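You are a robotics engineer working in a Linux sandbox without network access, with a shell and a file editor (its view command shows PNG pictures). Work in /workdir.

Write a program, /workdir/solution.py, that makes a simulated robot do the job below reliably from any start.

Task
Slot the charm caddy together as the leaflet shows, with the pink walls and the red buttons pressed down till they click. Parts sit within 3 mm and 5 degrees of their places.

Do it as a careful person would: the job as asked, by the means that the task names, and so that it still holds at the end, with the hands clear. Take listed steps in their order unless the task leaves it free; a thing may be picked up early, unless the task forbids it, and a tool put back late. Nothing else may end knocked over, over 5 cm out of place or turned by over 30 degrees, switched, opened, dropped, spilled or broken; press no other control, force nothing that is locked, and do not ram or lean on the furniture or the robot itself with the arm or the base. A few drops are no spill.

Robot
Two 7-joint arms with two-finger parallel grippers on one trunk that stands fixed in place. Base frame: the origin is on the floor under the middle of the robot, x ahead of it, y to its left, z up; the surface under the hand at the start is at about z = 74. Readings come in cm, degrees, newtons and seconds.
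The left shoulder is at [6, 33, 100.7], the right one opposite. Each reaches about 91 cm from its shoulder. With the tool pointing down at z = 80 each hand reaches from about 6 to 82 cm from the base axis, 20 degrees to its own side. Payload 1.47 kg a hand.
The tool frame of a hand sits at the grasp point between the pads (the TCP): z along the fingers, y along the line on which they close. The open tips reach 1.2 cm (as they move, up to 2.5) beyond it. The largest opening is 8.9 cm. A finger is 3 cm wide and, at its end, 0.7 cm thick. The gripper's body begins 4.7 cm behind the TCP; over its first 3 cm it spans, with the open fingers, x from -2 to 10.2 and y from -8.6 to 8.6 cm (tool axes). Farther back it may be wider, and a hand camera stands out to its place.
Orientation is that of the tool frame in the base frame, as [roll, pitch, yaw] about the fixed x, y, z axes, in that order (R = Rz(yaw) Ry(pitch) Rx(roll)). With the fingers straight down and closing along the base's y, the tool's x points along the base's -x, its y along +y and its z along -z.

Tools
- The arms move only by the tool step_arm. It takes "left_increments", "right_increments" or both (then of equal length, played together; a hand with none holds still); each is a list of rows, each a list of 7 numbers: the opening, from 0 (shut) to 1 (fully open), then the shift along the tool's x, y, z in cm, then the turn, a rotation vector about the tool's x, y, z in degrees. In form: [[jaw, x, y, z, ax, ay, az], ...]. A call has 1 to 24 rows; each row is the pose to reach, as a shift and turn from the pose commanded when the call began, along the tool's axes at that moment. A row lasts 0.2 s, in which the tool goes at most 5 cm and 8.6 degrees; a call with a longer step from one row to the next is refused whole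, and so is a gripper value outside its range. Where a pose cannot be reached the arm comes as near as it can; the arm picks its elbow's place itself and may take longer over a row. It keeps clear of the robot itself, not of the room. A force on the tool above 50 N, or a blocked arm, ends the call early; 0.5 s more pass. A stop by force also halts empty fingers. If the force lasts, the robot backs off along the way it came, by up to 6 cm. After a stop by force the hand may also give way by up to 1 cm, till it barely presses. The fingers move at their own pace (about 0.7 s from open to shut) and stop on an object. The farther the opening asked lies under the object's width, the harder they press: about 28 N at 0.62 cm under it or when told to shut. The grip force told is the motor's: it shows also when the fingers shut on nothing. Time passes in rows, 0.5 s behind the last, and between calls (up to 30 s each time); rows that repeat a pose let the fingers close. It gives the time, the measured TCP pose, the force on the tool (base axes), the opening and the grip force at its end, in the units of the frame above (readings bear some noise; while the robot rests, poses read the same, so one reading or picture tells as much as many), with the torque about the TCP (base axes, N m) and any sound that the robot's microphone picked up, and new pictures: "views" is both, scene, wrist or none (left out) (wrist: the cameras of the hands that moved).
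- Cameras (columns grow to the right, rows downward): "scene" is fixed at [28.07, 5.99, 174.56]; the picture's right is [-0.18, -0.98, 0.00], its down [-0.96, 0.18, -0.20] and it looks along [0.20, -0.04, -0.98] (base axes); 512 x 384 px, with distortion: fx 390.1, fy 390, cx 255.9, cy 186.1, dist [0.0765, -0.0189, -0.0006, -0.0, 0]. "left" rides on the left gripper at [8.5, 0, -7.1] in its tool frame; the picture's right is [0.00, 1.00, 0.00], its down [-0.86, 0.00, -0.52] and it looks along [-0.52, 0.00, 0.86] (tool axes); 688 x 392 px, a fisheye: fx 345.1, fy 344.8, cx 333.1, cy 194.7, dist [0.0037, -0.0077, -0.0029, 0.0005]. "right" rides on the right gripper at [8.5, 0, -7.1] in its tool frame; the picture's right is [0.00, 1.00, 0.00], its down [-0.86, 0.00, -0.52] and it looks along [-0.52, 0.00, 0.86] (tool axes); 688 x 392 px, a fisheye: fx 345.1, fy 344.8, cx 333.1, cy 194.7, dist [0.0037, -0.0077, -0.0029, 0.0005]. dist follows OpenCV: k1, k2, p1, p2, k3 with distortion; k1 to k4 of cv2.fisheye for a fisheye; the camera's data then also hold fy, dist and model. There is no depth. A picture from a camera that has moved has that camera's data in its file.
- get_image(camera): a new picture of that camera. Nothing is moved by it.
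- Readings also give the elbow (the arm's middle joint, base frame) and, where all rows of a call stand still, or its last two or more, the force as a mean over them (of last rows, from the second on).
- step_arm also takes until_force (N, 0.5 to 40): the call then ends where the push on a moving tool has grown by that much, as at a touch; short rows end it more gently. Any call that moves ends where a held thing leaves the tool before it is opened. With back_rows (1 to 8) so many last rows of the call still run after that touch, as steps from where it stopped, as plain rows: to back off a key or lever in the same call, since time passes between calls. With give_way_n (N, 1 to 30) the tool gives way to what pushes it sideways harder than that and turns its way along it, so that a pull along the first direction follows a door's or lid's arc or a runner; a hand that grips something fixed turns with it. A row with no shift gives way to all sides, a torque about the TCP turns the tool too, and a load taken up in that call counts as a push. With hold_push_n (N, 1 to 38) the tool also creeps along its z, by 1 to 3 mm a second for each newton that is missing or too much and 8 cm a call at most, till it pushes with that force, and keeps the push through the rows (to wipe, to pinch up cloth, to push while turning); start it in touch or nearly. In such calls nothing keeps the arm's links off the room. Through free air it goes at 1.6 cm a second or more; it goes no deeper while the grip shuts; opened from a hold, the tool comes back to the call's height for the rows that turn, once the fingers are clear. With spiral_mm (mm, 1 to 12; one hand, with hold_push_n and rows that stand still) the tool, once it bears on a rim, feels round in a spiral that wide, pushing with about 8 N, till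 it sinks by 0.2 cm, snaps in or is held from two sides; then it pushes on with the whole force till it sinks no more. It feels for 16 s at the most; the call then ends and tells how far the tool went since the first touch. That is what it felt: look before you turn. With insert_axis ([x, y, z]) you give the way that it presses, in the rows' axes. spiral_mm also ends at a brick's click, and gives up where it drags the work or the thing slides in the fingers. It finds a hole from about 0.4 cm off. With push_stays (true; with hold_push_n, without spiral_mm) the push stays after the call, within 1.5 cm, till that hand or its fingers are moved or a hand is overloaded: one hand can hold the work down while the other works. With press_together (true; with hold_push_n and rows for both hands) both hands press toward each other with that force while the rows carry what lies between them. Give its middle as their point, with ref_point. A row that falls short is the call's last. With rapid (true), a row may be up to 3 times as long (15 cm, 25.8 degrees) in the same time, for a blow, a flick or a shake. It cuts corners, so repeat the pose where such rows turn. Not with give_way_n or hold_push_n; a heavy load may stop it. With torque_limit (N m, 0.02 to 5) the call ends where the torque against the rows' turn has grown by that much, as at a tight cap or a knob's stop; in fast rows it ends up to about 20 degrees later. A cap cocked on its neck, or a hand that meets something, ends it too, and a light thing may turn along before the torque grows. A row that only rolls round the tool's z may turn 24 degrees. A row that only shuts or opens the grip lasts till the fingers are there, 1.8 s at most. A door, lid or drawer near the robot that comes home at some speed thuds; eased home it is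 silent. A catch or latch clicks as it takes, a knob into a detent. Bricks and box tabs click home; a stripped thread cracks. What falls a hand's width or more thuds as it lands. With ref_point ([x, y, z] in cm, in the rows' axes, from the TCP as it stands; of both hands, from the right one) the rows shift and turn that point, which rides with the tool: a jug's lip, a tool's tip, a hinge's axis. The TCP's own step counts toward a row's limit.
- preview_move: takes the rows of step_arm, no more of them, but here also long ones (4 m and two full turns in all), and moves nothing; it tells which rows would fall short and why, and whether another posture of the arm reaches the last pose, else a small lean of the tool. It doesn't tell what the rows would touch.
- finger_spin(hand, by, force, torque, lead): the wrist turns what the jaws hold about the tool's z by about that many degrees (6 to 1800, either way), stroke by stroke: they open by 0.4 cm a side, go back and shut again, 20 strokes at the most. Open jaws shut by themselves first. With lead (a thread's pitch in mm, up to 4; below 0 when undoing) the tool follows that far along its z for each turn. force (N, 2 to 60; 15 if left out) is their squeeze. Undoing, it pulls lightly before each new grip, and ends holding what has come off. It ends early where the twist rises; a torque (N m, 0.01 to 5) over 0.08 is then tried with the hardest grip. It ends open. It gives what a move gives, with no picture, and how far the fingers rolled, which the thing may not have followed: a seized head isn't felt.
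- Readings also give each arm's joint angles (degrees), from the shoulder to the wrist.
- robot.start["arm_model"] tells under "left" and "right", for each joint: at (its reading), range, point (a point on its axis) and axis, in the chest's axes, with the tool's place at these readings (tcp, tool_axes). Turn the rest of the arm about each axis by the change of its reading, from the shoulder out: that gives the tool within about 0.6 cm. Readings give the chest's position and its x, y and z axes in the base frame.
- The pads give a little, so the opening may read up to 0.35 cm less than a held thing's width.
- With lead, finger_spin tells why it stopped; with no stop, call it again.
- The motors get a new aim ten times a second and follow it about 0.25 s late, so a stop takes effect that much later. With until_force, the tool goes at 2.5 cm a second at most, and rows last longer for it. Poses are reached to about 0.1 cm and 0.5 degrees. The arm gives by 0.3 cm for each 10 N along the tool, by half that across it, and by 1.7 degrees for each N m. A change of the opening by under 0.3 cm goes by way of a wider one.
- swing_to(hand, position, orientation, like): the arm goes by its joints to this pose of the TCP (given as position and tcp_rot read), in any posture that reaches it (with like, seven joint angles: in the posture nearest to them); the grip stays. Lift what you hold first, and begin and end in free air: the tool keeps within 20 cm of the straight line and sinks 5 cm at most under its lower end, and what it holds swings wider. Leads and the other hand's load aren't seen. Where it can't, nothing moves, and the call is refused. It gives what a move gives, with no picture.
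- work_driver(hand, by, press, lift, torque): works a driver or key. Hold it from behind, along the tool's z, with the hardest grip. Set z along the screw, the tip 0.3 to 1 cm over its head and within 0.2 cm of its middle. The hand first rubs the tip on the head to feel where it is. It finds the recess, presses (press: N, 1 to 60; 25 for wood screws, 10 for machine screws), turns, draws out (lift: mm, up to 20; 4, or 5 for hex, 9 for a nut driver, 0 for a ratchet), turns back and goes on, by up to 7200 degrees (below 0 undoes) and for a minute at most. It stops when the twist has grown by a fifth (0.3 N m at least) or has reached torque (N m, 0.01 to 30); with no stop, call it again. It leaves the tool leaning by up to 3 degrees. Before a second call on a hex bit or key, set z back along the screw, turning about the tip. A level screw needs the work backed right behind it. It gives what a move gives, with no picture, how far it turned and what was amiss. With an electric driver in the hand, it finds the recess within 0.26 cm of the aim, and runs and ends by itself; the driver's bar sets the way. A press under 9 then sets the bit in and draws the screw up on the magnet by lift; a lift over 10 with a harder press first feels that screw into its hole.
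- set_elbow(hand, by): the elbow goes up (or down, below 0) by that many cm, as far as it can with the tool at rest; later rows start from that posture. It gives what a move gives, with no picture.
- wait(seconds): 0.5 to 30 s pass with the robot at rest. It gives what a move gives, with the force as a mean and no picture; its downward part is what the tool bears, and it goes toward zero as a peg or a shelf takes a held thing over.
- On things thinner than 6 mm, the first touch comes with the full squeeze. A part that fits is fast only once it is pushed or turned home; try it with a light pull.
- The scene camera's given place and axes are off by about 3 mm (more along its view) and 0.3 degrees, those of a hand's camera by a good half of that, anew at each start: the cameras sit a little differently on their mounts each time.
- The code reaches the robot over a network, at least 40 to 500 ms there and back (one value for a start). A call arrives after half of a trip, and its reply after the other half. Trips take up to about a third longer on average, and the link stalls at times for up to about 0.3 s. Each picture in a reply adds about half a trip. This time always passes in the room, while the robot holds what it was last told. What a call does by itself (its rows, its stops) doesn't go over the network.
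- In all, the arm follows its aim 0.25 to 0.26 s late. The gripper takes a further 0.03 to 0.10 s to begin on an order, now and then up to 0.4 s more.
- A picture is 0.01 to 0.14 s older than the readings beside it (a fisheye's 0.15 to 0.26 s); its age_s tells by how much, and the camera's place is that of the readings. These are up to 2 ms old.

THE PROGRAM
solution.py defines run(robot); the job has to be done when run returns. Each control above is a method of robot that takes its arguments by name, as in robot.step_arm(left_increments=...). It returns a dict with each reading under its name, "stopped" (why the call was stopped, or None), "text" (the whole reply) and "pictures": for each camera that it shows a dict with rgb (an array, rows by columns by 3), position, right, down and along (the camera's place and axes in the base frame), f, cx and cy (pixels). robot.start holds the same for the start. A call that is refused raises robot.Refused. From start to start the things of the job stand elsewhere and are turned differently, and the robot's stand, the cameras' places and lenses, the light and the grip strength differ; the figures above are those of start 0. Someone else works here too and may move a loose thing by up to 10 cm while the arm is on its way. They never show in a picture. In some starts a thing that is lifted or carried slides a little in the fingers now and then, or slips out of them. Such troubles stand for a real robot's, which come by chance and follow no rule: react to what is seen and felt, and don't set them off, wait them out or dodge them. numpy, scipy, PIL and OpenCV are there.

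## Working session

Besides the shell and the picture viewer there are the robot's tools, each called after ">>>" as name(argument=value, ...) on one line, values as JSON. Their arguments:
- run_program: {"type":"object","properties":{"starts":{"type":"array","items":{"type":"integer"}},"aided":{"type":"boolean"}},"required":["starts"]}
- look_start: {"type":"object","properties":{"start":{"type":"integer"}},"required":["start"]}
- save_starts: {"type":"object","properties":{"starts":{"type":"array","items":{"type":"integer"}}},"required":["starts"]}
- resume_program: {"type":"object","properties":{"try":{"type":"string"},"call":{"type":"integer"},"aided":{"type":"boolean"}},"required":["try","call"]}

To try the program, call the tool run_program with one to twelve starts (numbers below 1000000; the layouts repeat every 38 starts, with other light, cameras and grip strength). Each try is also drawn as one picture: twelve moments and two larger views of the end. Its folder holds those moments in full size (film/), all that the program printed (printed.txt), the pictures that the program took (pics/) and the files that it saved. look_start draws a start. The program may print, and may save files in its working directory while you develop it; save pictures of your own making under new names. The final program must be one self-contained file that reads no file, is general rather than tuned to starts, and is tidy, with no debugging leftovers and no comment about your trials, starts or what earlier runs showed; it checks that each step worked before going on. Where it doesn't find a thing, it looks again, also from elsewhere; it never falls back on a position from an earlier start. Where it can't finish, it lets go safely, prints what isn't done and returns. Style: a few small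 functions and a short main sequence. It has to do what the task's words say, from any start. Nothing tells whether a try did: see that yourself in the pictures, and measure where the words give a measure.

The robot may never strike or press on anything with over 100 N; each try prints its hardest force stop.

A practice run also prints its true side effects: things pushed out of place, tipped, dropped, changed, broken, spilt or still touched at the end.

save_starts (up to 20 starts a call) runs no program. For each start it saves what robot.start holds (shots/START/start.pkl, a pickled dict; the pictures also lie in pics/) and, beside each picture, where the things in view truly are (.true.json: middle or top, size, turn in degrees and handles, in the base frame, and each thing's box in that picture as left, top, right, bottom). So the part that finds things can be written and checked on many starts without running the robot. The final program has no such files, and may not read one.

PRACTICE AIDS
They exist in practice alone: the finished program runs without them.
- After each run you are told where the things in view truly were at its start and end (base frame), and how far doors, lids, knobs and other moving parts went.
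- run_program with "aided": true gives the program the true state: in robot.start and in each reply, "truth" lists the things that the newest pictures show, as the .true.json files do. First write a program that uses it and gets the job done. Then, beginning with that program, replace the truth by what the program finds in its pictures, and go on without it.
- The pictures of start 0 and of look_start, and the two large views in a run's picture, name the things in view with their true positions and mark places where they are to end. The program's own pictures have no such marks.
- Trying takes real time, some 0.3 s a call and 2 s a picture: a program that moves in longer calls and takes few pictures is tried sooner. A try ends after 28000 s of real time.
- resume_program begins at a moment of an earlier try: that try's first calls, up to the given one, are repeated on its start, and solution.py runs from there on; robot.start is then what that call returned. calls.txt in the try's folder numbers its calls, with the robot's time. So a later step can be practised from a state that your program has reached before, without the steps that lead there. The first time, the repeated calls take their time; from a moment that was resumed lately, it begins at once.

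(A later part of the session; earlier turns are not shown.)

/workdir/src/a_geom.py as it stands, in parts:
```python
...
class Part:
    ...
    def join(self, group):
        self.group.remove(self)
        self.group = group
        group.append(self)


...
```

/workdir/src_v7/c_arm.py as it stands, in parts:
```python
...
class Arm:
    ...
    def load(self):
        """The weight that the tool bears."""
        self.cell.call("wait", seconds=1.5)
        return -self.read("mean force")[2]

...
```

>>> run_program(starts=[114,115,116,117,118,119,120,121,122,123,124,125])

```text
start 114: the program ran to its end; ended at 539 s after 262 calls; force stops 0; side effects: none; picture: runs/025_start114/film.png
truly, at the start (base frame, cm): caddy floor middle [63.8, 2.7, 74.5], turned 169.0 degrees; divider middle [55.3, -14.6, 77.7], turned -93.0 degrees; end wall middle [55.0, -19.6, 81.3], turned -93.0 degrees; end wall middle [55.6, -9.6, 81.3], turned -93.0 degrees; handle bar middle [39.8, 0.9, 74.5], turned -72.0 degrees; long wall middle [60.6, 28.8, 78.1], turned -84.0 degrees; long wall middle [65.6, 29.4, 78.1], turned -84.0 degrees; locking button middle [70.2, 15.9, 74.7], turned 99.0 degrees; locking button middle [59.1, 15.4, 74.7], turned -84.0 degrees; slotted block middle [55.3, -14.6, 75.5], turned -3.0 degrees; slotted block middle [63.1, 29.1, 75.5], turned -84.0 degrees; address label middle [57.3, 50.5, 81.5], turned -90.0 degrees; label feeder middle [61.1, 50.5, 77.7], turned -90.0 degrees; flower head middle [62.2, -40.6, 74.6], turned -28.0 degrees; flower head middle [53.2, -49.0, 74.6], turned 3.0 degrees
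truly, at the end (base frame, cm): caddy floor middle [54.3, 7.4, 74.5], turned 142.0 degrees; divider middle [54.3, 7.4, 77.5], turned 142.0 degrees; end wall middle [48.7, 11.9, 81.1], turned -38.0 degrees; end wall middle [60.0, 2.9, 81.1], turned -38.0 degrees; handle bar middle [54.4, 7.4, 86.0], turned -38.0 degrees; long wall middle [56.8, 10.5, 77.1], turned -39.0 degrees; long wall middle [51.9, 4.2, 77.1], turned -38.0 degrees; locking button middle [48.7, 11.9, 87.2], turned 62.0 degrees; locking button middle [60.0, 2.9, 87.2], turned -93.0 degrees; address label middle [57.3, 50.5, 81.5], turned -90.0 degrees; flower head middle [53.2, -49.0, 74.6], turned 3.0 degrees; flower head middle [53.1, -57.7, 74.6], turned -59.0 degrees; label feeder middle [61.1, 50.5, 77.7], turned -90.0 degrees; flower head middle [62.2, -40.6, 74.6], turned -28.0 degrees; flower head middle [62.0, -49.2, 74.6], turned -90.0 degrees; slotted block middle [63.1, 29.1, 75.5], turned -84.0 degrees

start 115: the program ran to its end; ended at 624 s after 272 calls; force stops 0; side effects: none; picture: runs/025_start115/film.png
truly, at the start (base frame, cm): caddy floor middle [69.3, 4.5, 74.5], turned 117.0 degrees; divider middle [70.5, -18.8, 77.7], turned -67.0 degrees; end wall middle [72.5, -23.4, 81.3], turned -67.0 degrees; end wall middle [68.5, -14.2, 81.3], turned -67.0 degrees; handle bar middle [49.5, 20.1, 74.5], turned -94.0 degrees; long wall middle [62.8, 28.0, 78.1], turned -73.0 degrees; long wall middle [67.6, 29.5, 78.1], turned -73.0 degrees; locking button middle [44.7, -4.7, 74.7], turned 43.0 degrees; locking button middle [56.3, -22.8, 74.7], turned -144.0 degrees; slotted block middle [65.2, 28.8, 75.5], turned -73.0 degrees; slotted block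 middle [70.5, -18.8, 75.5], turned 23.0 degrees; address label middle [62.3, 45.5, 81.5], turned -90.0 degrees; label feeder middle [66.1, 45.5, 77.7], turned -90.0 degrees
truly, at the end (base frame, cm): caddy floor middle [62.0, 1.5, 74.5], turned 116.0 degrees; divider middle [62.0, 1.5, 77.5], turned -64.0 degrees; end wall middle [58.9, 8.1, 81.1], turned -64.0 degrees; end wall middle [65.1, -4.9, 81.1], turned -64.0 degrees; handle bar middle [62.0, 1.5, 86.0], turned -65.0 degrees; long wall middle [65.6, 3.3, 77.1], turned -65.0 degrees; long wall middle [58.4, -0.2, 77.1], turned -64.0 degrees; locking button middle [65.1, -4.9, 87.2], turned 39.0 degrees; locking button middle [58.9, 8.1, 87.2], turned -150.0 degrees; address label middle [62.3, 45.5, 81.5], turned -90.0 degrees; flower head middle [58.2, -53.9, 74.6], turned 3.0 degrees; label feeder middle [66.1, 45.5, 77.7], turned -90.0 degrees; flower head middle [58.2, -62.6, 74.6], turned -59.0 degrees; blue tape gun middle [59.9, 60.4, 76.9], turned 10.0 degrees

start 116: the program ran to its end; ended at 454 s after 238 calls; force stops 0; side effects: none; picture: runs/025_start116/film.png
truly, at the start (base frame, cm): caddy floor middle [62.4, 3.9, 74.5], turned -32.0 degrees; divider middle [67.5, -19.2, 77.7], turned -73.0 degrees; end wall middle [69.0, -23.9, 81.3], turned -73.0 degrees; end wall middle [66.1, -14.4, 81.3], turned -73.0 degrees; handle bar middle [49.8, 28.8, 74.5], turned -82.0 degrees; long wall middle [61.9, 25.1, 78.1], turned -66.0 degrees; long wall middle [66.5, 27.1, 78.1], turned -66.0 degrees; locking button middle [46.2, -23.2, 74.7], turned -111.0 degrees; locking button middle [45.7, 11.5, 74.7], turned 88.0 degrees; slotted block middle [64.2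, 26.1, 75.5], turned -66.0 degrees; address label middle [62.3, 45.5, 81.5], turned -90.0 degrees; label feeder middle [66.1, 45.5, 77.7], turned -90.0 degrees; slotted block middle [67.5, -19.2, 75.5], turned 17.0 degrees; blue tape gun middle [59.9, 60.4, 76.9], turned 10.0 degrees
truly, at the end (base frame, cm): caddy floor middle [62.9, 3.5, 74.5], turned -32.0 degrees; divider middle [62.9, 3.5, 77.5], turned -32.0 degrees; end wall middle [56.8, 7.3, 81.1], turned -32.0 degrees; end wall middle [69.0, -0.3, 81.1], turned -32.0 degrees; handle bar middle [62.9, 3.5, 86.0], turned -32.0 degrees; long wall middle [65.0, 6.9, 77.1], turned -32.0 degrees; long wall middle [60.7, 0.1, 77.1], turned -32.0 degrees; locking button middle [56.8, 7.3, 87.2], turned -84.0 degrees; locking button middle [68.9, -0.3, 87.2], turned 115.0 degrees; address label middle [62.3, 45.5, 81.5], turned -90.0 degrees; flower head middle [58.2, -53.9, 74.6], turned 3.0 degrees; label feeder middle [66.1, 45.5, 77.7], turned -90.0 degrees; flower head middle [58.2, -62.6, 74.6], turned -59.0 degrees; blue tape gun middle [59.9, 60.4, 76.9], turned 10.0 degrees

start 117: the program ran to its end; ended at 730 s after 347 calls; force stops 0; side effects: none; picture: runs/025_start117/film.png
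truly, at the start (base frame, cm): caddy floor middle [61.2, 1.8, 74.5], turned 96.0 degrees; divider middle [48.3, -18.6, 77.7], turned -77.0 degrees; end wall middle [49.5, -23.4, 81.3], turned -77.0 degrees; end wall middle [47.2, -13.7, 81.3], turned -77.0 degrees; handle bar middle [42.1, 23.4, 74.5], turned 108.0 degrees; long wall middle [56.5, 29.2, 78.1], turned -124.0 degrees; long wall middle [60.7, 26.4, 78.1], turned -124.0 degrees; locking button middle [49.1, 2.9, 74.7], turned -22.0 degrees; locking button middle [45.3, -5.4, 74.7], turned 34.0 degrees; slotted block middle [58.6, 27.8, 75.5], turned -124.0 degrees; address label middle [57.3, 45.5, 81.5], turned -90.0 degrees; slotted block middle [48.3, -18.6, 75.5], turned 13.0 degrees; label feeder middle [61.1, 45.5, 77.7], turned -90.0 degrees; blue tape gun middle [54.9, 60.4, 76.9], turned 10.0 degrees
truly, at the end (base frame, cm): caddy floor middle [61.5, 1.2, 74.5], turned 96.0 degrees; divider middle [61.5, 1.2, 77.5], turned 96.0 degrees; end wall middle [60.8, 8.4, 81.1], turned -84.0 degrees; end wall middle [62.2, -6.0, 81.1], turned -84.0 degrees; handle bar middle [61.5, 1.2, 86.0], turned 96.0 degrees; long wall middle [57.5, 0.8, 77.1], turned -84.0 degrees; long wall middle [65.5, 1.6, 77.1], turned -84.0 degrees; locking button middle [62.2, -6.0, 87.2], turned -47.0 degrees; locking button middle [60.8, 8.4, 87.2], turned 70.0 degrees; address label middle [57.3, 45.5, 81.5], turned -90.0 degrees; flower head middle [53.2, -54.0, 74.6], turned 3.0 degrees; label feeder middle [61.1, 45.5, 77.7], turned -90.0 degrees; slotted block middle [48.4, -18.6, 75.5], turned 13.0 degrees; slotted block middle [58.5, 27.8, 75.5], turned -125.0 degrees; flower head middle [53.1, -62.7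, 74.6], turned -59.0 degrees; blue tape gun middle [54.9, 60.4, 76.9], turned 10.0 degrees

start 118: the program ran to its end; ended at 463 s after 237 calls; force stops 0; side effects: none; picture: runs/025_start118/film.png
truly, at the start (base frame, cm): caddy floor middle [59.9, 3.0, 74.5], turned -99.0 degrees; divider middle [59.1, -21.0, 77.7], turned -94.0 degrees; end wall middle [58.7, -25.9, 81.3], turned -94.0 degrees; end wall middle [59.4, -16.0, 81.3], turned -94.0 degrees; handle bar middle [43.2, 15.8, 74.5], turned -92.0 degrees; long wall middle [62.8, 28.7, 78.1], turned -121.0 degrees; long wall middle [67.0, 26.1, 78.1], turned -121.0 degrees; locking button middle [46.9, 0.6, 74.7], turned -19.0 degrees; locking button middle [48.4, -24.3, 74.7], turned 141.0 degrees; slotted block middle [59.1, -21.0, 75.5], turned -4.0 degrees; slotted block middle [64.9, 27.4, 75.5], turned -121.0 degrees; address label middle [57.3, 45.5, 81.5], turned -90.0 degrees; flower head middle [62.2, -45.5, 74.6], turned -28.0 degrees
truly, at the end (base frame, cm): caddy floor middle [59.9, 2.8, 74.5], turned -99.0 degrees; divider middle [59.9, 2.8, 77.5], turned -99.0 degrees; end wall middle [58.7, -4.3, 81.1], turned -99.0 degrees; end wall middle [61.0, 9.9, 81.1], turned -99.0 degrees; handle bar middle [59.9, 2.8, 86.0], turned -99.0 degrees; long wall middle [55.9, 3.5, 77.1], turned -99.0 degrees; long wall middle [63.8, 2.2, 77.1], turned -99.0 degrees; locking button middle [61.0, 10.0, 87.2], turned -28.0 degrees; locking button middle [58.7, -4.3, 87.2], turned 163.0 degrees; address label middle [57.3, 45.5, 81.5], turned -90.0 degrees; flower head middle [53.2, -53.9, 74.6], turned 3.0 degrees; label feeder middle [61.1, 45.5, 77.7],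 turned -90.0 degrees; flower head middle [53.2, -62.6, 74.6], turned -59.0 degrees; blue tape gun middle [54.9, 60.4, 76.9], turned 10.0 degrees; flower head middle [62.2, -45.5, 74.6], turned -28.0 degrees; flower head middle [62.1, -54.2, 74.6], turned -90.0 degrees

start 119: the program ran to its end; ended at 612 s after 284 calls; force stops 0; side effects: none; picture: runs/025_start119/film.png
truly, at the start (base frame, cm): caddy floor middle [60.5, 8.3, 74.5], turned -53.0 degrees; divider middle [59.4, -12.4, 77.7], turned -90.0 degrees; end wall middle [59.4, -17.4, 81.3], turned -90.0 degrees; end wall middle [59.4, -7.4, 81.3], turned -90.0 degrees; handle bar middle [74.6, 26.5, 74.5], turned 94.0 degrees; long wall middle [57.3, 31.6, 78.1], turned -107.0 degrees; long wall middle [62.1, 30.1, 78.1], turned -107.0 degrees; locking button middle [45.0, 16.3, 74.7], turned 149.0 degrees; locking button middle [47.8, -17.6, 74.7], turned 146.0 degrees; slotted block middle [59.4, -12.4, 75.5], turned 0.0 degrees; slotted block middle [59.7, 30.9, 75.5], turned -107.0 degrees; address label middle [62.3, 50.5, 81.5], turned -90.0 degrees; flower head middle [67.2, -40.6, 74.6], turned -28.0 degrees
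truly, at the end (base frame, cm): caddy floor middle [60.6, 8.3, 74.5], turned -53.0 degrees; divider middle [60.5, 8.4, 77.5], turned -53.0 degrees; end wall middle [56.3, 14.1, 81.1], turned -53.0 degrees; end wall middle [64.9, 2.6, 81.1], turned -54.0 degrees; handle bar middle [60.6, 8.4, 86.0], turned 127.0 degrees; long wall middle [57.4, 6.0, 77.1], turned -53.0 degrees; long wall middle [63.8, 10.7, 77.1], turned -53.0 degrees; locking button middle [64.9, 2.6, 87.2], turned 144.0 degrees; locking button middle [56.3, 14.1, 87.2], turned 59.0 degrees; address label middle [62.3, 50.5, 81.5], turned -90.0 degrees; flower head middle [58.2, -49.0, 74.6], turned 3.0 degrees; slotted block middle [59.7, 30.9, 75.5], turned -107.0 degrees; flower head middle [58.1, -57.7, 74.6], turned -59.0 degrees; label feeder middle [66.1, 50.5, 77.7], turned -90.0 degrees; flower head middle [67.2, -40.6, 74.6], turned -28.0 degrees

start 120: the program ran to its end; ended at 599 s after 275 calls; force stops 0; side effects: none; picture: runs/025_start120/film.png
truly, at the start (base frame, cm): caddy floor middle [58.7, 10.6, 74.5], turned -7.0 degrees; divider middle [53.5, -10.6, 77.7], turned -52.0 degrees; end wall middle [56.6, -14.6, 81.3], turned -52.0 degrees; end wall middle [50.4, -6.7, 81.3], turned -52.0 degrees; handle bar middle [46.1, 34.6, 74.5], turned 40.0 degrees; long wall middle [60.9, 29.9, 78.1], turned -79.0 degrees; long wall middle [65.8, 30.9, 78.1], turned -79.0 degrees; locking button middle [71.6, -4.2, 74.7], turned -158.0 degrees; locking button middle [41.8, 3.6, 74.7], turned -140.0 degrees; address label middle [57.3, 50.5, 81.5], turned -90.0 degrees; label feeder middle [61.1, 50.5, 77.7], turned -90.0 degrees; slotted block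 middle [53.5, -10.6, 75.5], turned 38.0 degrees; slotted block middle [63.4, 30.4, 75.5], turned -79.0 degrees; blue tape gun middle [54.9, 65.4, 76.9], turned 10.0 degrees
truly, at the end (base frame, cm): caddy floor middle [58.7, 10.8, 74.5], turned -7.0 degrees; divider middle [58.7, 10.8, 77.5], turned -7.0 degrees; end wall middle [51.6, 11.7, 81.1], turned -7.0 degrees; end wall middle [65.8, 9.8, 81.1], turned -7.0 degrees; handle bar middle [58.7, 10.8, 86.0], turned -8.0 degrees; long wall middle [59.2, 14.7, 77.1], turned -7.0 degrees; long wall middle [58.2, 6.8, 77.1], turned 173.0 degrees; locking button middle [51.6, 11.7, 87.2], turned -121.0 degrees; locking button middle [65.8, 9.8, 87.2], turned -151.0 degrees; address label middle [57.3, 50.5, 81.5], turned -90.0 degrees; flower head middle [53.2, -48.9, 74.6], turned 3.0 degrees; flower head middle [53.2, -57.6, 74.6], turned -59.0 degrees; label feeder middle [61.1, 50.5, 77.7], turned -90.0 degrees; flower head middle [62.2, -40.5, 74.6], turned -28.0 degrees; flower head middle [62.1, -49.2, 74.6], turned -90.0 degrees; slotted block middle [63.3, 30.4, 75.5], turned -79.0 degrees

start 121: the program ran to its end; ended at 560 s after 247 calls; force stops 0; side effects: none; picture: runs/025_start121/film.png
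truly, at the start (base frame, cm): caddy floor middle [62.2, -1.6, 74.5], turned -89.0 degrees; divider middle [71.5, -23.6, 77.7], turned -98.0 degrees; end wall middle [70.8, -28.6, 81.3], turned -98.0 degrees; end wall middle [72.2, -18.7, 81.3], turned -98.0 degrees; handle bar middle [50.3, 3.6, 74.5], turned 83.0 degrees; long wall middle [70.0, 20.2, 78.1], turned -99.0 degrees; long wall middle [74.9, 19.4, 78.1], turned -99.0 degrees; locking button middle [76.7, 1.6, 74.7], turned -123.0 degrees; locking button middle [73.1, -34.6, 74.7], turned 169.0 degrees; brown carton right bottom flap middle [50.2, 73.5, 74.4], turned to -0.0 degrees (shut 90.0, open 0.0); address label middle [62.3, 40.5, 81.5], turned -90.0 degrees; blue tape gun middle [59.9, 55.4, 76.9], turned 10.0 degrees; brown carton back bottom flap middle [49.8, 76.5, 75.1], turned to 0.0 degrees (shut 90.0, open 0.0); brown carton right wall middle [58.0, 73.5, 74.4], turned to 2.0 degrees (shut 90.0, open 0.0); brown carton back wall middle [58.0, 76.5, 75.1], turned to 178.0 degrees (shut 90.0, open 0.0); label feeder middle [66.1, 40.5, 77.7], turned -90.0 degrees
truly, at the end (base frame, cm): caddy floor middle [62.3, -1.7, 74.5], turned -89.0 degrees; divider middle [62.3, -1.6, 77.5], turned -90.0 degrees; end wall middle [62.2, 5.6, 81.1], turned -89.0 degrees; end wall middle [62.3, -8.9, 81.1], turned -89.0 degrees; handle bar middle [62.3, -1.6, 86.0], turned 90.0 degrees; long wall middle [66.3, -1.6, 77.1], turned -89.0 degrees; long wall middle [58.3, -1.7, 77.1], turned -90.0 degrees; locking button middle [62.3, -8.9, 87.2], turned -153.0 degrees; locking button middle [62.2, 5.6, 87.2], turned -160.0 degrees; address label middle [62.3, 40.5, 81.5], turned -90.0 degrees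; flower head middle [58.2, -58.9, 74.6], turned 3.0 degrees; blue tape gun middle [59.9, 55.4, 76.9], turned 10.0 degrees; label feeder middle [66.1, 40.5, 77.7], turned -90.0 degrees
truly, parts that move: brown carton right bottom flap turns from 90 (shut) to 0 (open) degrees: -0 at the start, -0 to -0 on the way, -0 at the end; brown carton back bottom flap turns from 90 (shut) to 0 (open) degrees: 0 at the start, 0 to 0 on the way, 0 at the end; brown carton right wall turns from 90 (shut) to 0 (open) degrees: 2 at the start, 2 to 2 on the way, 2 at the end; brown carton back wall turns from 90 (shut) to 0 (open) degrees: 178 at the start, 178 to 178 on the way, 178 at the end

start 122: the program ran to its end; ended at 555 s after 252 calls; force stops 0; side effects: none; picture: runs/025_start122/film.png
truly, at the start (base frame, cm): caddy floor middle [57.7, -5.4, 74.5], turned -2.0 degrees; divider middle [60.0, -24.1, 77.7], turned -78.0 degrees; end wall middle [61.0, -29.0, 81.3], turned -78.0 degrees; end wall middle [59.0, -19.2, 81.3], turned -78.0 degrees; handle bar middle [53.0, 23.2, 74.5], turned 78.0 degrees; long wall middle [66.3, 12.9, 78.1], turned -74.0 degrees; long wall middle [71.1, 14.2, 78.1], turned -74.0 degrees; locking button middle [52.3, 7.9, 74.7], turned 73.0 degrees; locking button middle [46.8, -31.6, 74.7], turned -35.0 degrees; slotted block middle [60.0, -24.1, 75.5], turned 12.0 degrees; slotted block middle [68.7, 13.5, 75.5], turned -74.0 degrees; address label middle [67.3, 40.5, 81.5], turned -90.0 degrees; flower head middle [72.2, -50.5, 74.6], turned -28.0 degrees; label feeder middle [71.1, 40.5, 77.7], turned -90.0 degrees
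truly, at the end (base frame, cm): caddy floor middle [57.6, -5.1, 74.5], turned -3.0 degrees; divider middle [57.6, -5.0, 77.5], turned -3.0 degrees; end wall middle [50.4, -4.7, 81.1], turned -3.0 degrees; end wall middle [64.8, -5.5, 81.1], turned -3.0 degrees; handle bar middle [57.6, -5.1, 86.0], turned -3.0 degrees; long wall middle [57.8, -1.1, 77.1], turned -3.0 degrees; long wall middle [57.4, -9.1, 77.1], turned 177.0 degrees; locking button middle [64.8, -5.5, 87.2], turned 39.0 degrees; locking button middle [50.4, -4.7, 87.2], turned 22.0 degrees; address label middle [67.3, 40.5, 81.5], turned -90.0 degrees; slotted block middle [60.0, -24.1, 75.5], turned 12.0 degrees

start 123: the program ran to its end; ended at 565 s after 276 calls; force stops 0; side effects: none; picture: runs/025_start123/film.png
truly, at the start (base frame, cm): caddy floor middle [60.2, 4.8, 74.5], turned -61.0 degrees; divider middle [65.5, -15.1, 77.7], turned -93.0 degrees; end wall middle [65.3, -20.1, 81.3], turned -93.0 degrees; end wall middle [65.8, -10.1, 81.3], turned -93.0 degrees; handle bar middle [64.5, 19.3, 74.5], turned 0.0 degrees; long wall middle [58.3, 30.5, 78.1], turned -107.0 degrees; long wall middle [63.1, 29.1, 78.1], turned -107.0 degrees; locking button middle [46.1, 5.1, 74.7], turned 29.0 degrees; locking button middle [46.7, -17.3, 74.7], turned -144.0 degrees; slotted block middle [65.5, -15.1, 75.5], turned -3.0 degrees; address label middle [62.3, 50.5, 81.5], turned -90.0 degrees; blue tape gun middle [59.9, 65.4, 76.9], turned 10.0 degrees; brown carton right bottom flap middle [50.2, 83.5, 74.4], turned to -0.0 degrees (shut 90.0, open 0.0); brown carton back bottom flap middle [49.8, 86.5, 75.1], turned to 0.0 degrees (shut 90.0, open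 0.0); flower head middle [67.2, -40.5, 74.6], turned -28.0 degrees; label feeder middle [66.1, 50.5, 77.7], turned -90.0 degrees
truly, at the end (base frame, cm): caddy floor middle [57.1, 4.8, 74.5], turned -60.0 degrees; divider middle [57.1, 4.8, 77.5], turned -60.0 degrees; end wall middle [53.6, 11.1, 81.1], turned -60.0 degrees; end wall middle [60.7, -1.4, 81.1], turned -61.0 degrees; handle bar middle [57.1, 4.8, 86.0], turned -60.0 degrees; long wall middle [53.6, 2.9, 77.1], turned -61.0 degrees; long wall middle [60.6, 6.8, 77.1], turned -61.0 degrees; locking button middle [60.7, -1.4, 87.2], turned 17.0 degrees; locking button middle [53.6, 11.1, 87.2], turned -151.0 degrees; address label middle [62.3, 50.5, 81.5], turned -90.0 degrees; flower head middle [58.2, -48.9, 74.6], turned 3.0 degrees; slotted block middle [60.6, 29.8, 75.5], turned -107.0 degrees; flower head middle [58.2, -57.6, 74.6], turned -59.0 degrees; label feeder middle [66.1, 50.5, 77.7], turned -90.0 degrees
truly, parts that move: brown carton right bottom flap turns from 90 (shut) to 0 (open) degrees: -0 at the start, -0 to -0 on the way, -0 at the end; brown carton back bottom flap turns from 90 (shut) to 0 (open) degrees: 0 at the start, 0 to 0 on the way, 0 at the end

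start 124: the program ran to its end; ended at 609 s after 315 calls; force stops 0; side effects: none; picture: runs/025_start124/film.png
truly, at the start (base frame, cm): caddy floor middle [70.4, -6.0, 74.5], turned -68.0 degrees; divider middle [68.6, -27.4, 77.7], turned -73.0 degrees; end wall middle [70.0, -32.2, 81.3], turned -73.0 degrees; end wall middle [67.1, -22.6, 81.3], turned -73.0 degrees; handle bar middle [58.3, 17.0, 74.5], turned 121.0 degrees; long wall middle [76.3, 15.7, 78.1], turned -91.0 degrees; long wall middle [81.3, 15.7, 78.1], turned -91.0 degrees; locking button middle [49.9, 1.8, 74.7], turned -84.0 degrees; locking button middle [57.2, 0.6, 74.7], turned -170.0 degrees; slotted block middle [68.6, -27.4, 75.5], turned 17.0 degrees; address label middle [67.3, 35.5, 81.5], turned -90.0 degrees; flower head middle [72.2, -55.5, 74.6], turned -28.0 degrees; label feeder middle [71.1, 35.5, 77.7], turned -90.0 degrees; flower head middle [63.2, -63.9, 74.6], turned 3.0 degrees
truly, at the end (base frame, cm): caddy floor middle [66.7, -7.1, 74.5], turned -43.0 degrees; divider middle [66.7, -7.1, 77.5], turned -43.0 degrees; end wall middle [61.4, -2.1, 81.1], turned -43.0 degrees; end wall middle [71.9, -12.0, 81.1], turned -43.0 degrees; handle bar middle [66.7, -7.1, 86.0], turned 137.0 degrees; long wall middle [69.4, -4.2, 77.1], turned -43.0 degrees; long wall middle [63.9, -10.0, 77.1], turned -43.0 degrees; locking button middle [61.4, -2.1, 87.2], turned -67.0 degrees; locking button middle [71.9, -12.1, 87.2], turned 178.0 degrees; address label middle [67.3, 35.5, 81.5], turned -90.0 degrees; blue tape gun middle [64.9, 50.4, 76.9], turned 10.0 degrees

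start 125: the program ran to its end; ended at 610 s after 301 calls; force stops 0; side effects: none; picture: runs/025_start125/film.png
truly, at the start (base frame, cm): caddy floor middle [66.3, 8.8, 74.5], turned 89.0 degrees; divider middle [56.7, -15.5, 77.7], turned -98.0 degrees; end wall middle [56.0, -20.5, 81.3], turned -98.0 degrees; end wall middle [57.4, -10.6, 81.3], turned -98.0 degrees; handle bar middle [47.9, 0.6, 74.5], turned -32.0 degrees; long wall middle [47.7, 22.6, 78.1], turned -116.0 degrees; long wall middle [52.2, 20.4, 78.1], turned -116.0 degrees; locking button middle [44.1, -22.6, 74.7], turned 130.0 degrees; locking button middle [38.5, 10.9, 74.7], turned 43.0 degrees; slotted block middle [50.0, 21.5, 75.5], turned -116.0 degrees; slotted block middle [56.7, -15.5, 75.5], turned -8.0 degrees; address label middle [57.3, 50.5, 81.5], turned -90.0 degrees
truly, at the end (base frame, cm): caddy floor middle [61.9, 5.7, 74.5], turned 103.0 degrees; divider middle [61.9, 5.7, 77.5], turned 103.0 degrees; end wall middle [60.3, 12.7, 81.1], turned -77.0 degrees; end wall middle [63.5, -1.3, 81.1], turned -77.0 degrees; handle bar middle [62.0, 5.7, 86.0], turned -77.0 degrees; long wall middle [58.0, 4.8, 77.1], turned -77.0 degrees; long wall middle [65.8, 6.6, 77.1], turned -77.0 degrees; locking button middle [60.3, 12.7, 87.2], turned 172.0 degrees; locking button middle [63.5, -1.3, 87.2], turned 27.0 degrees; address label middle [57.3, 50.5, 81.5], turned -90.0 degrees; flower head middle [53.2, -48.9, 74.6], turned 3.0 degrees; flower head middle [53.2, -57.6, 74.6], turned -59.0 degrees; slotted block middle [50.0, 21.5, 75.5], turned -116.0 degrees; label feeder middle [61.1, 50.5, 77.7], turned -90.0 degrees; flower head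 middle [62.2, -40.5, 74.6], turned -28.0 degrees; flower head middle [62.1, -49.2, 74.6], turned -90.0 degrees
```

```bash
cd /workdir && cp solution.py dev/final_025.py && rm -rf src_v8 && cp -r src src_v8; ls runs/025_start114; cat runs/025_*/printed.txt | head; head -5 runs/025_start114/calls.txt; grep -ho "heard[^,]*\|snap\|pop\|thud" runs/025_start117/calls.txt | sort | uniq -c
```

```text
calls.txt
film
film.png
pics
printed.txt
solution.py
1 3.2 s step_arm
2 5.0 s step_arm
3 5.2 s get_image
4 8.7 s step_arm
5 10.2 s set_elbow
```

View /workdir/runs/025_start114/film.png

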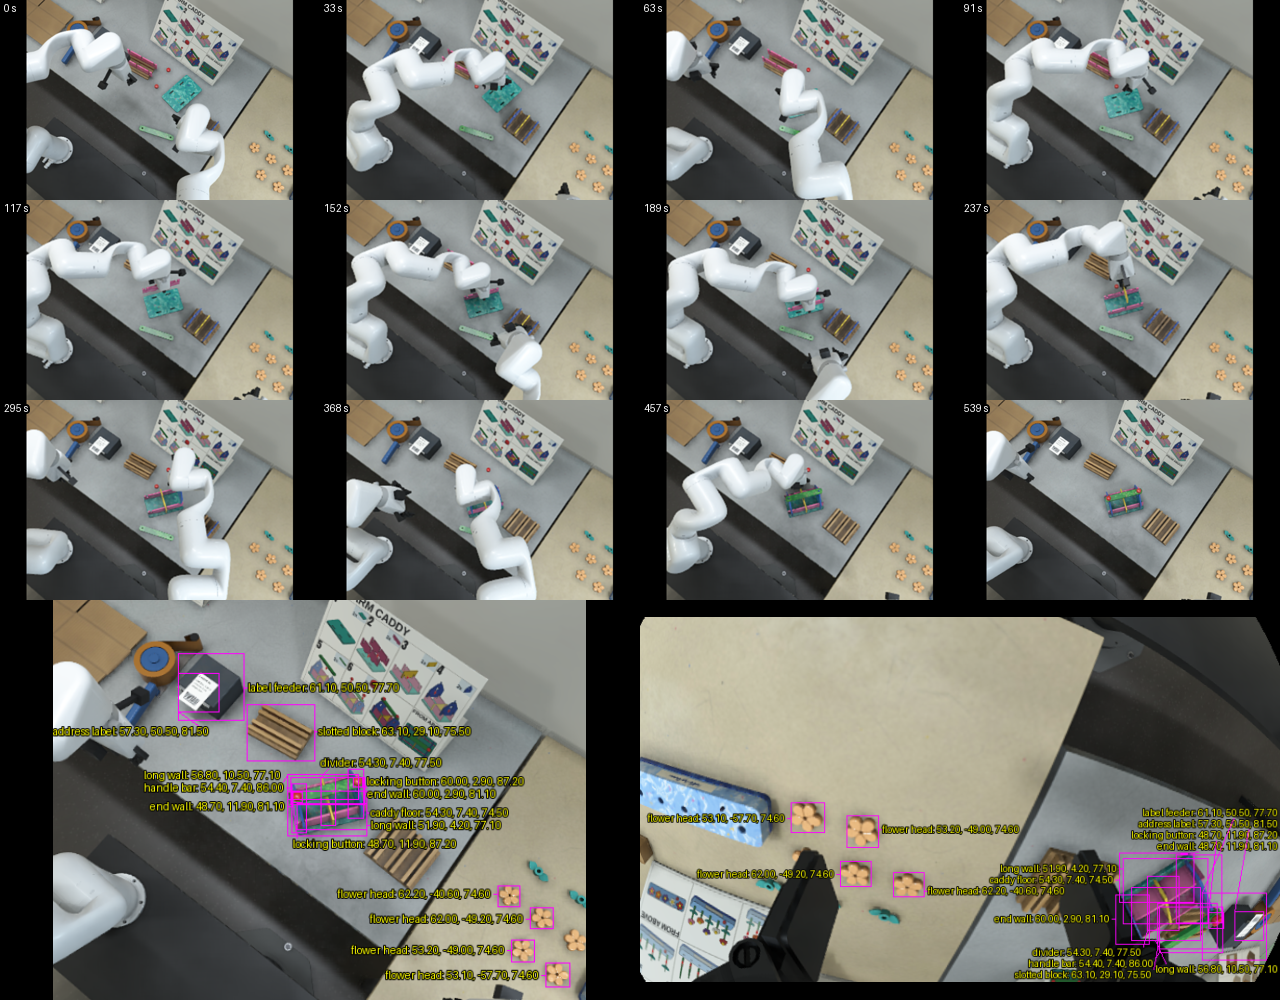

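```bash
cd /workdir && ls runs/025_start117/pics | head -8; python3 - <<'E'
import glob,json,re,os
for r in sorted(glob.glob('runs/025_*')):
    fs=sorted(glob.glob(r+'/pics/*.json'))
    fs=[f for f in fs if 'true' not in f]
    out=[]
    for f in fs:
        j=json.load(open(f)); cam=os.path.basename(f).split('_')[1][0]
        out.append('%s%.0f'%(cam,j['position'][2]) if 'position' in j else cam)
    print(r,len(fs),' '.join(out))
E
```

```text
000_left.json
000_left.png
000_right.json
000_right.png
000_scene.json
000_scene.png
004_left.json
004_left.png
runs/025_start114 74 l109 r105 s206 l115 r115 s206 l93 l91 r105 r94 r98 l98 l96 l105 l97 l92 r100 l92 r100 l89 r100 l92 r100 l89 r100 l97 l92 r100 l93 r100 l89 r100 l102 l95 r100 l101 r100 l98 r100 r101 r96 l100 r102 l100 r98 l100 r101 r96 l100 r102 l100 r98 l100 l93 l88 r100 l102 r100 l98 r100 l98 l88 r100 l102 r100 l98 r100 l98 l88 r100 l102 r100 l98 r100
runs/025_start115 76 l110 r110 s176 l115 r115 s176 l93 l91 r105 r94 r94 l105 l94 l98 l98 l92 r100 l93 r100 l89 r100 l97 l92 r100 l93 r100 l89 r100 r102 r95 l100 r101 l100 r97 l100 r101 r96 l100 r102 l100 r99 l100 r101 r96 l100 r102 l100 r98 l100 l93 l88 r101 l102 r101 l98 r101 r93 r88 l100 r102 l100 r98 l100 r99 r88 r93 l115 r115 s176 r93 r88 l100 r102 l100 r98 l100
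runs/025_start116 68 l107 r107 s170 l115 r115 s170 r105 r94 r94 l105 l94 l94 l97 l92 r100 l93 r100 l89 r100 l97 l92 r101 l93 r101 l89 r101 r102 r95 l100 r101 l100 r97 l100 r103 r97 l100 r103 l100 r100 l100 r101 r96 l100 r102 l100 r99 l100 l93 l88 r101 l102 r101 l98 r101 l100 l90 r100 l104 r100 l100 r100 r93 r88 l100 r102 l100 r98 l100
runs/025_start117 93 l107 r113 s176 l115 r115 s176 r105 r94 r96 l105 l94 l94 l97 l92 r100 l92 r100 l89 r100 l97 l92 r100 l92 r100 l89 r100 r98 l100 l100 s176 l115 r115 s176 l100 r110 l100 l100 s176 l115 r115 s176 l100 r110 l100 r101 r96 l100 r102 l100 r98 l100 r102 l100 r98 r105 r105 r105 r101 r101 r101 l101 r102 l101 r98 l101 r101 r96 l100 r102 l100 r98 l100 l93 l88 r100 l102 r100 l98 r100 r94 r88 l100 r102 l100 r98 l100 l98 l88 r100 l102 r100 l98 r100
runs/025_start118 68 l115 r109 s173 l115 r115 s173 r105 r94 r94 l105 l94 l94 l97 l92 r100 l92 r100 l89 r100 l97 l92 r100 l92 r100 l89 r100 l102 l96 r100 l101 r100 l98 r100 r103 r98 l100 r103 l100 r100 l100 r101 r96 l100 r102 l100 r98 l100 l98 l88 r100 l102 r100 l98 r100 l98 l88 r100 l102 r100 l98 r100 r98 r88 l100 r102 l100 r98 l100
runs/025_start119 78 l113 r111 s207 l115 r115 s207 r105 r94 r98 l105 l94 l97 l97 l92 r100 l93 r100 l89 r100 l97 l92 r100 l92 r100 l90 r100 r102 r95 l101 r101 l101 r97 l101 r101 r96 l100 r102 l100 r99 l100 r101 r96 l100 r102 l100 r98 l100 r102 l100 r98 l100 l94 l88 r100 l102 r100 l98 r100 l98 l88 r100 l102 r100 l98 r100 l98 l88 l93 l115 r115 s207 r94 r89 l101 r103 l101 r100 l101
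runs/025_start120 74 l109 r110 s171 l115 r115 s171 r105 r94 r98 l105 l94 l94 l97 l92 r101 l92 r101 l89 r101 l97 l92 r100 l93 r100 l91 r100 l102 l95 r100 l101 r100 l97 r100 l101 l96 r100 l102 r100 l98 r100 r101 r96 l101 r102 l101 r98 l101 l93 l88 r100 l102 r100 l98 r100 l98 l88 r100 l102 r100 l98 r100 r95 r89 r93 l115 r115 s171 r96 r91 l100 r105 l100 r101 l100
runs/025_start121 68 l115 r115 s186 l115 r115 s186 r105 r94 r94 l105 l94 l97 l97 l92 r100 l93 r100 l89 r100 l98 l93 r100 l94 r100 l90 r100 r102 r95 l100 r101 l100 r98 l100 r101 r96 l100 r102 l100 r98 l100 r101 r96 l100 r102 l100 r98 l100 l96 l88 r100 l102 r100 l98 r100 l101 l91 r100 l105 r100 l101 r100 r93 r88 l100 r102 l100 r98 l100
runs/025_start122 71 l108 r105 s176 l115 r115 s176 r105 r94 r98 l105 l96 l98 l98 l92 r100 l93 r100 l89 r100 l97 l92 r101 l93 r101 l89 r101 r98 l101 r93 l101 r89 l101 r101 r96 l100 r102 l100 r98 l100 r101 r96 l100 r102 l100 r98 l100 r102 l100 r98 l100 l93 l88 r100 l102 r100 l98 r100 r98 r88 l100 r102 l100 r98 l100 r98 r88 l100 r102 l100 r98 l100
runs/025_start123 76 l109 r106 s179 l115 r115 s179 l93 l91 r105 r94 r94 l105 l94 l98 l99 l92 r101 l92 r101 l90 r101 l97 l92 r100 l93 r100 l89 r100 r102 r95 l100 r101 l100 r98 l100 r101 r96 l100 r102 l100 r99 l100 r101 r96 l100 r102 l100 r98 l100 l93 l88 r100 l102 r100 l98 r100 l98 l88 r100 l102 r100 l98 r100 r93 r88 l105 l105 l105 r97 r98 r97 l100 r100 l100 r97 l100
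runs/025_start124 83 l109 r105 s176 l115 r115 s176 l100 l98 r97 r92 r105 r94 r98 l98 l94 l105 l98 l93 r100 l94 r100 l90 r100 l98 l93 r100 l94 r100 l90 r100 l94 r100 l90 r100 r102 r95 l101 r101 l101 r97 l101 r101 l101 r97 l101 r103 r97 l101 r103 l101 r100 l101 r103 l101 r100 l101 r101 r96 l100 r102 l100 r98 l100 l94 l89 r101 l104 r101 l100 r101 r98 l101 r99 l101 r95 l101 l98 l88 r100 l102 r100 l98 r100
runs/025_start125 79 l113 r114 s175 l115 r115 s175 l93 l91 r105 r94 r98 l105 l94 l94 l97 l92 r100 l92 r100 l89 r100 l97 l92 l105 l105 l105 l96 l96 l96 r100 l92 r100 l89 r100 r98 l100 r93 l100 r90 l100 r101 r96 l100 r102 l100 r98 l100 r103 r97 l100 r103 l100 r100 l100 r104 l100 r100 l100 l98 l88 r100 l102 r100 l98 r100 l98 l88 r100 l102 r100 l98 r100 l99 l88 r100 l102 r100 l98 r100
```

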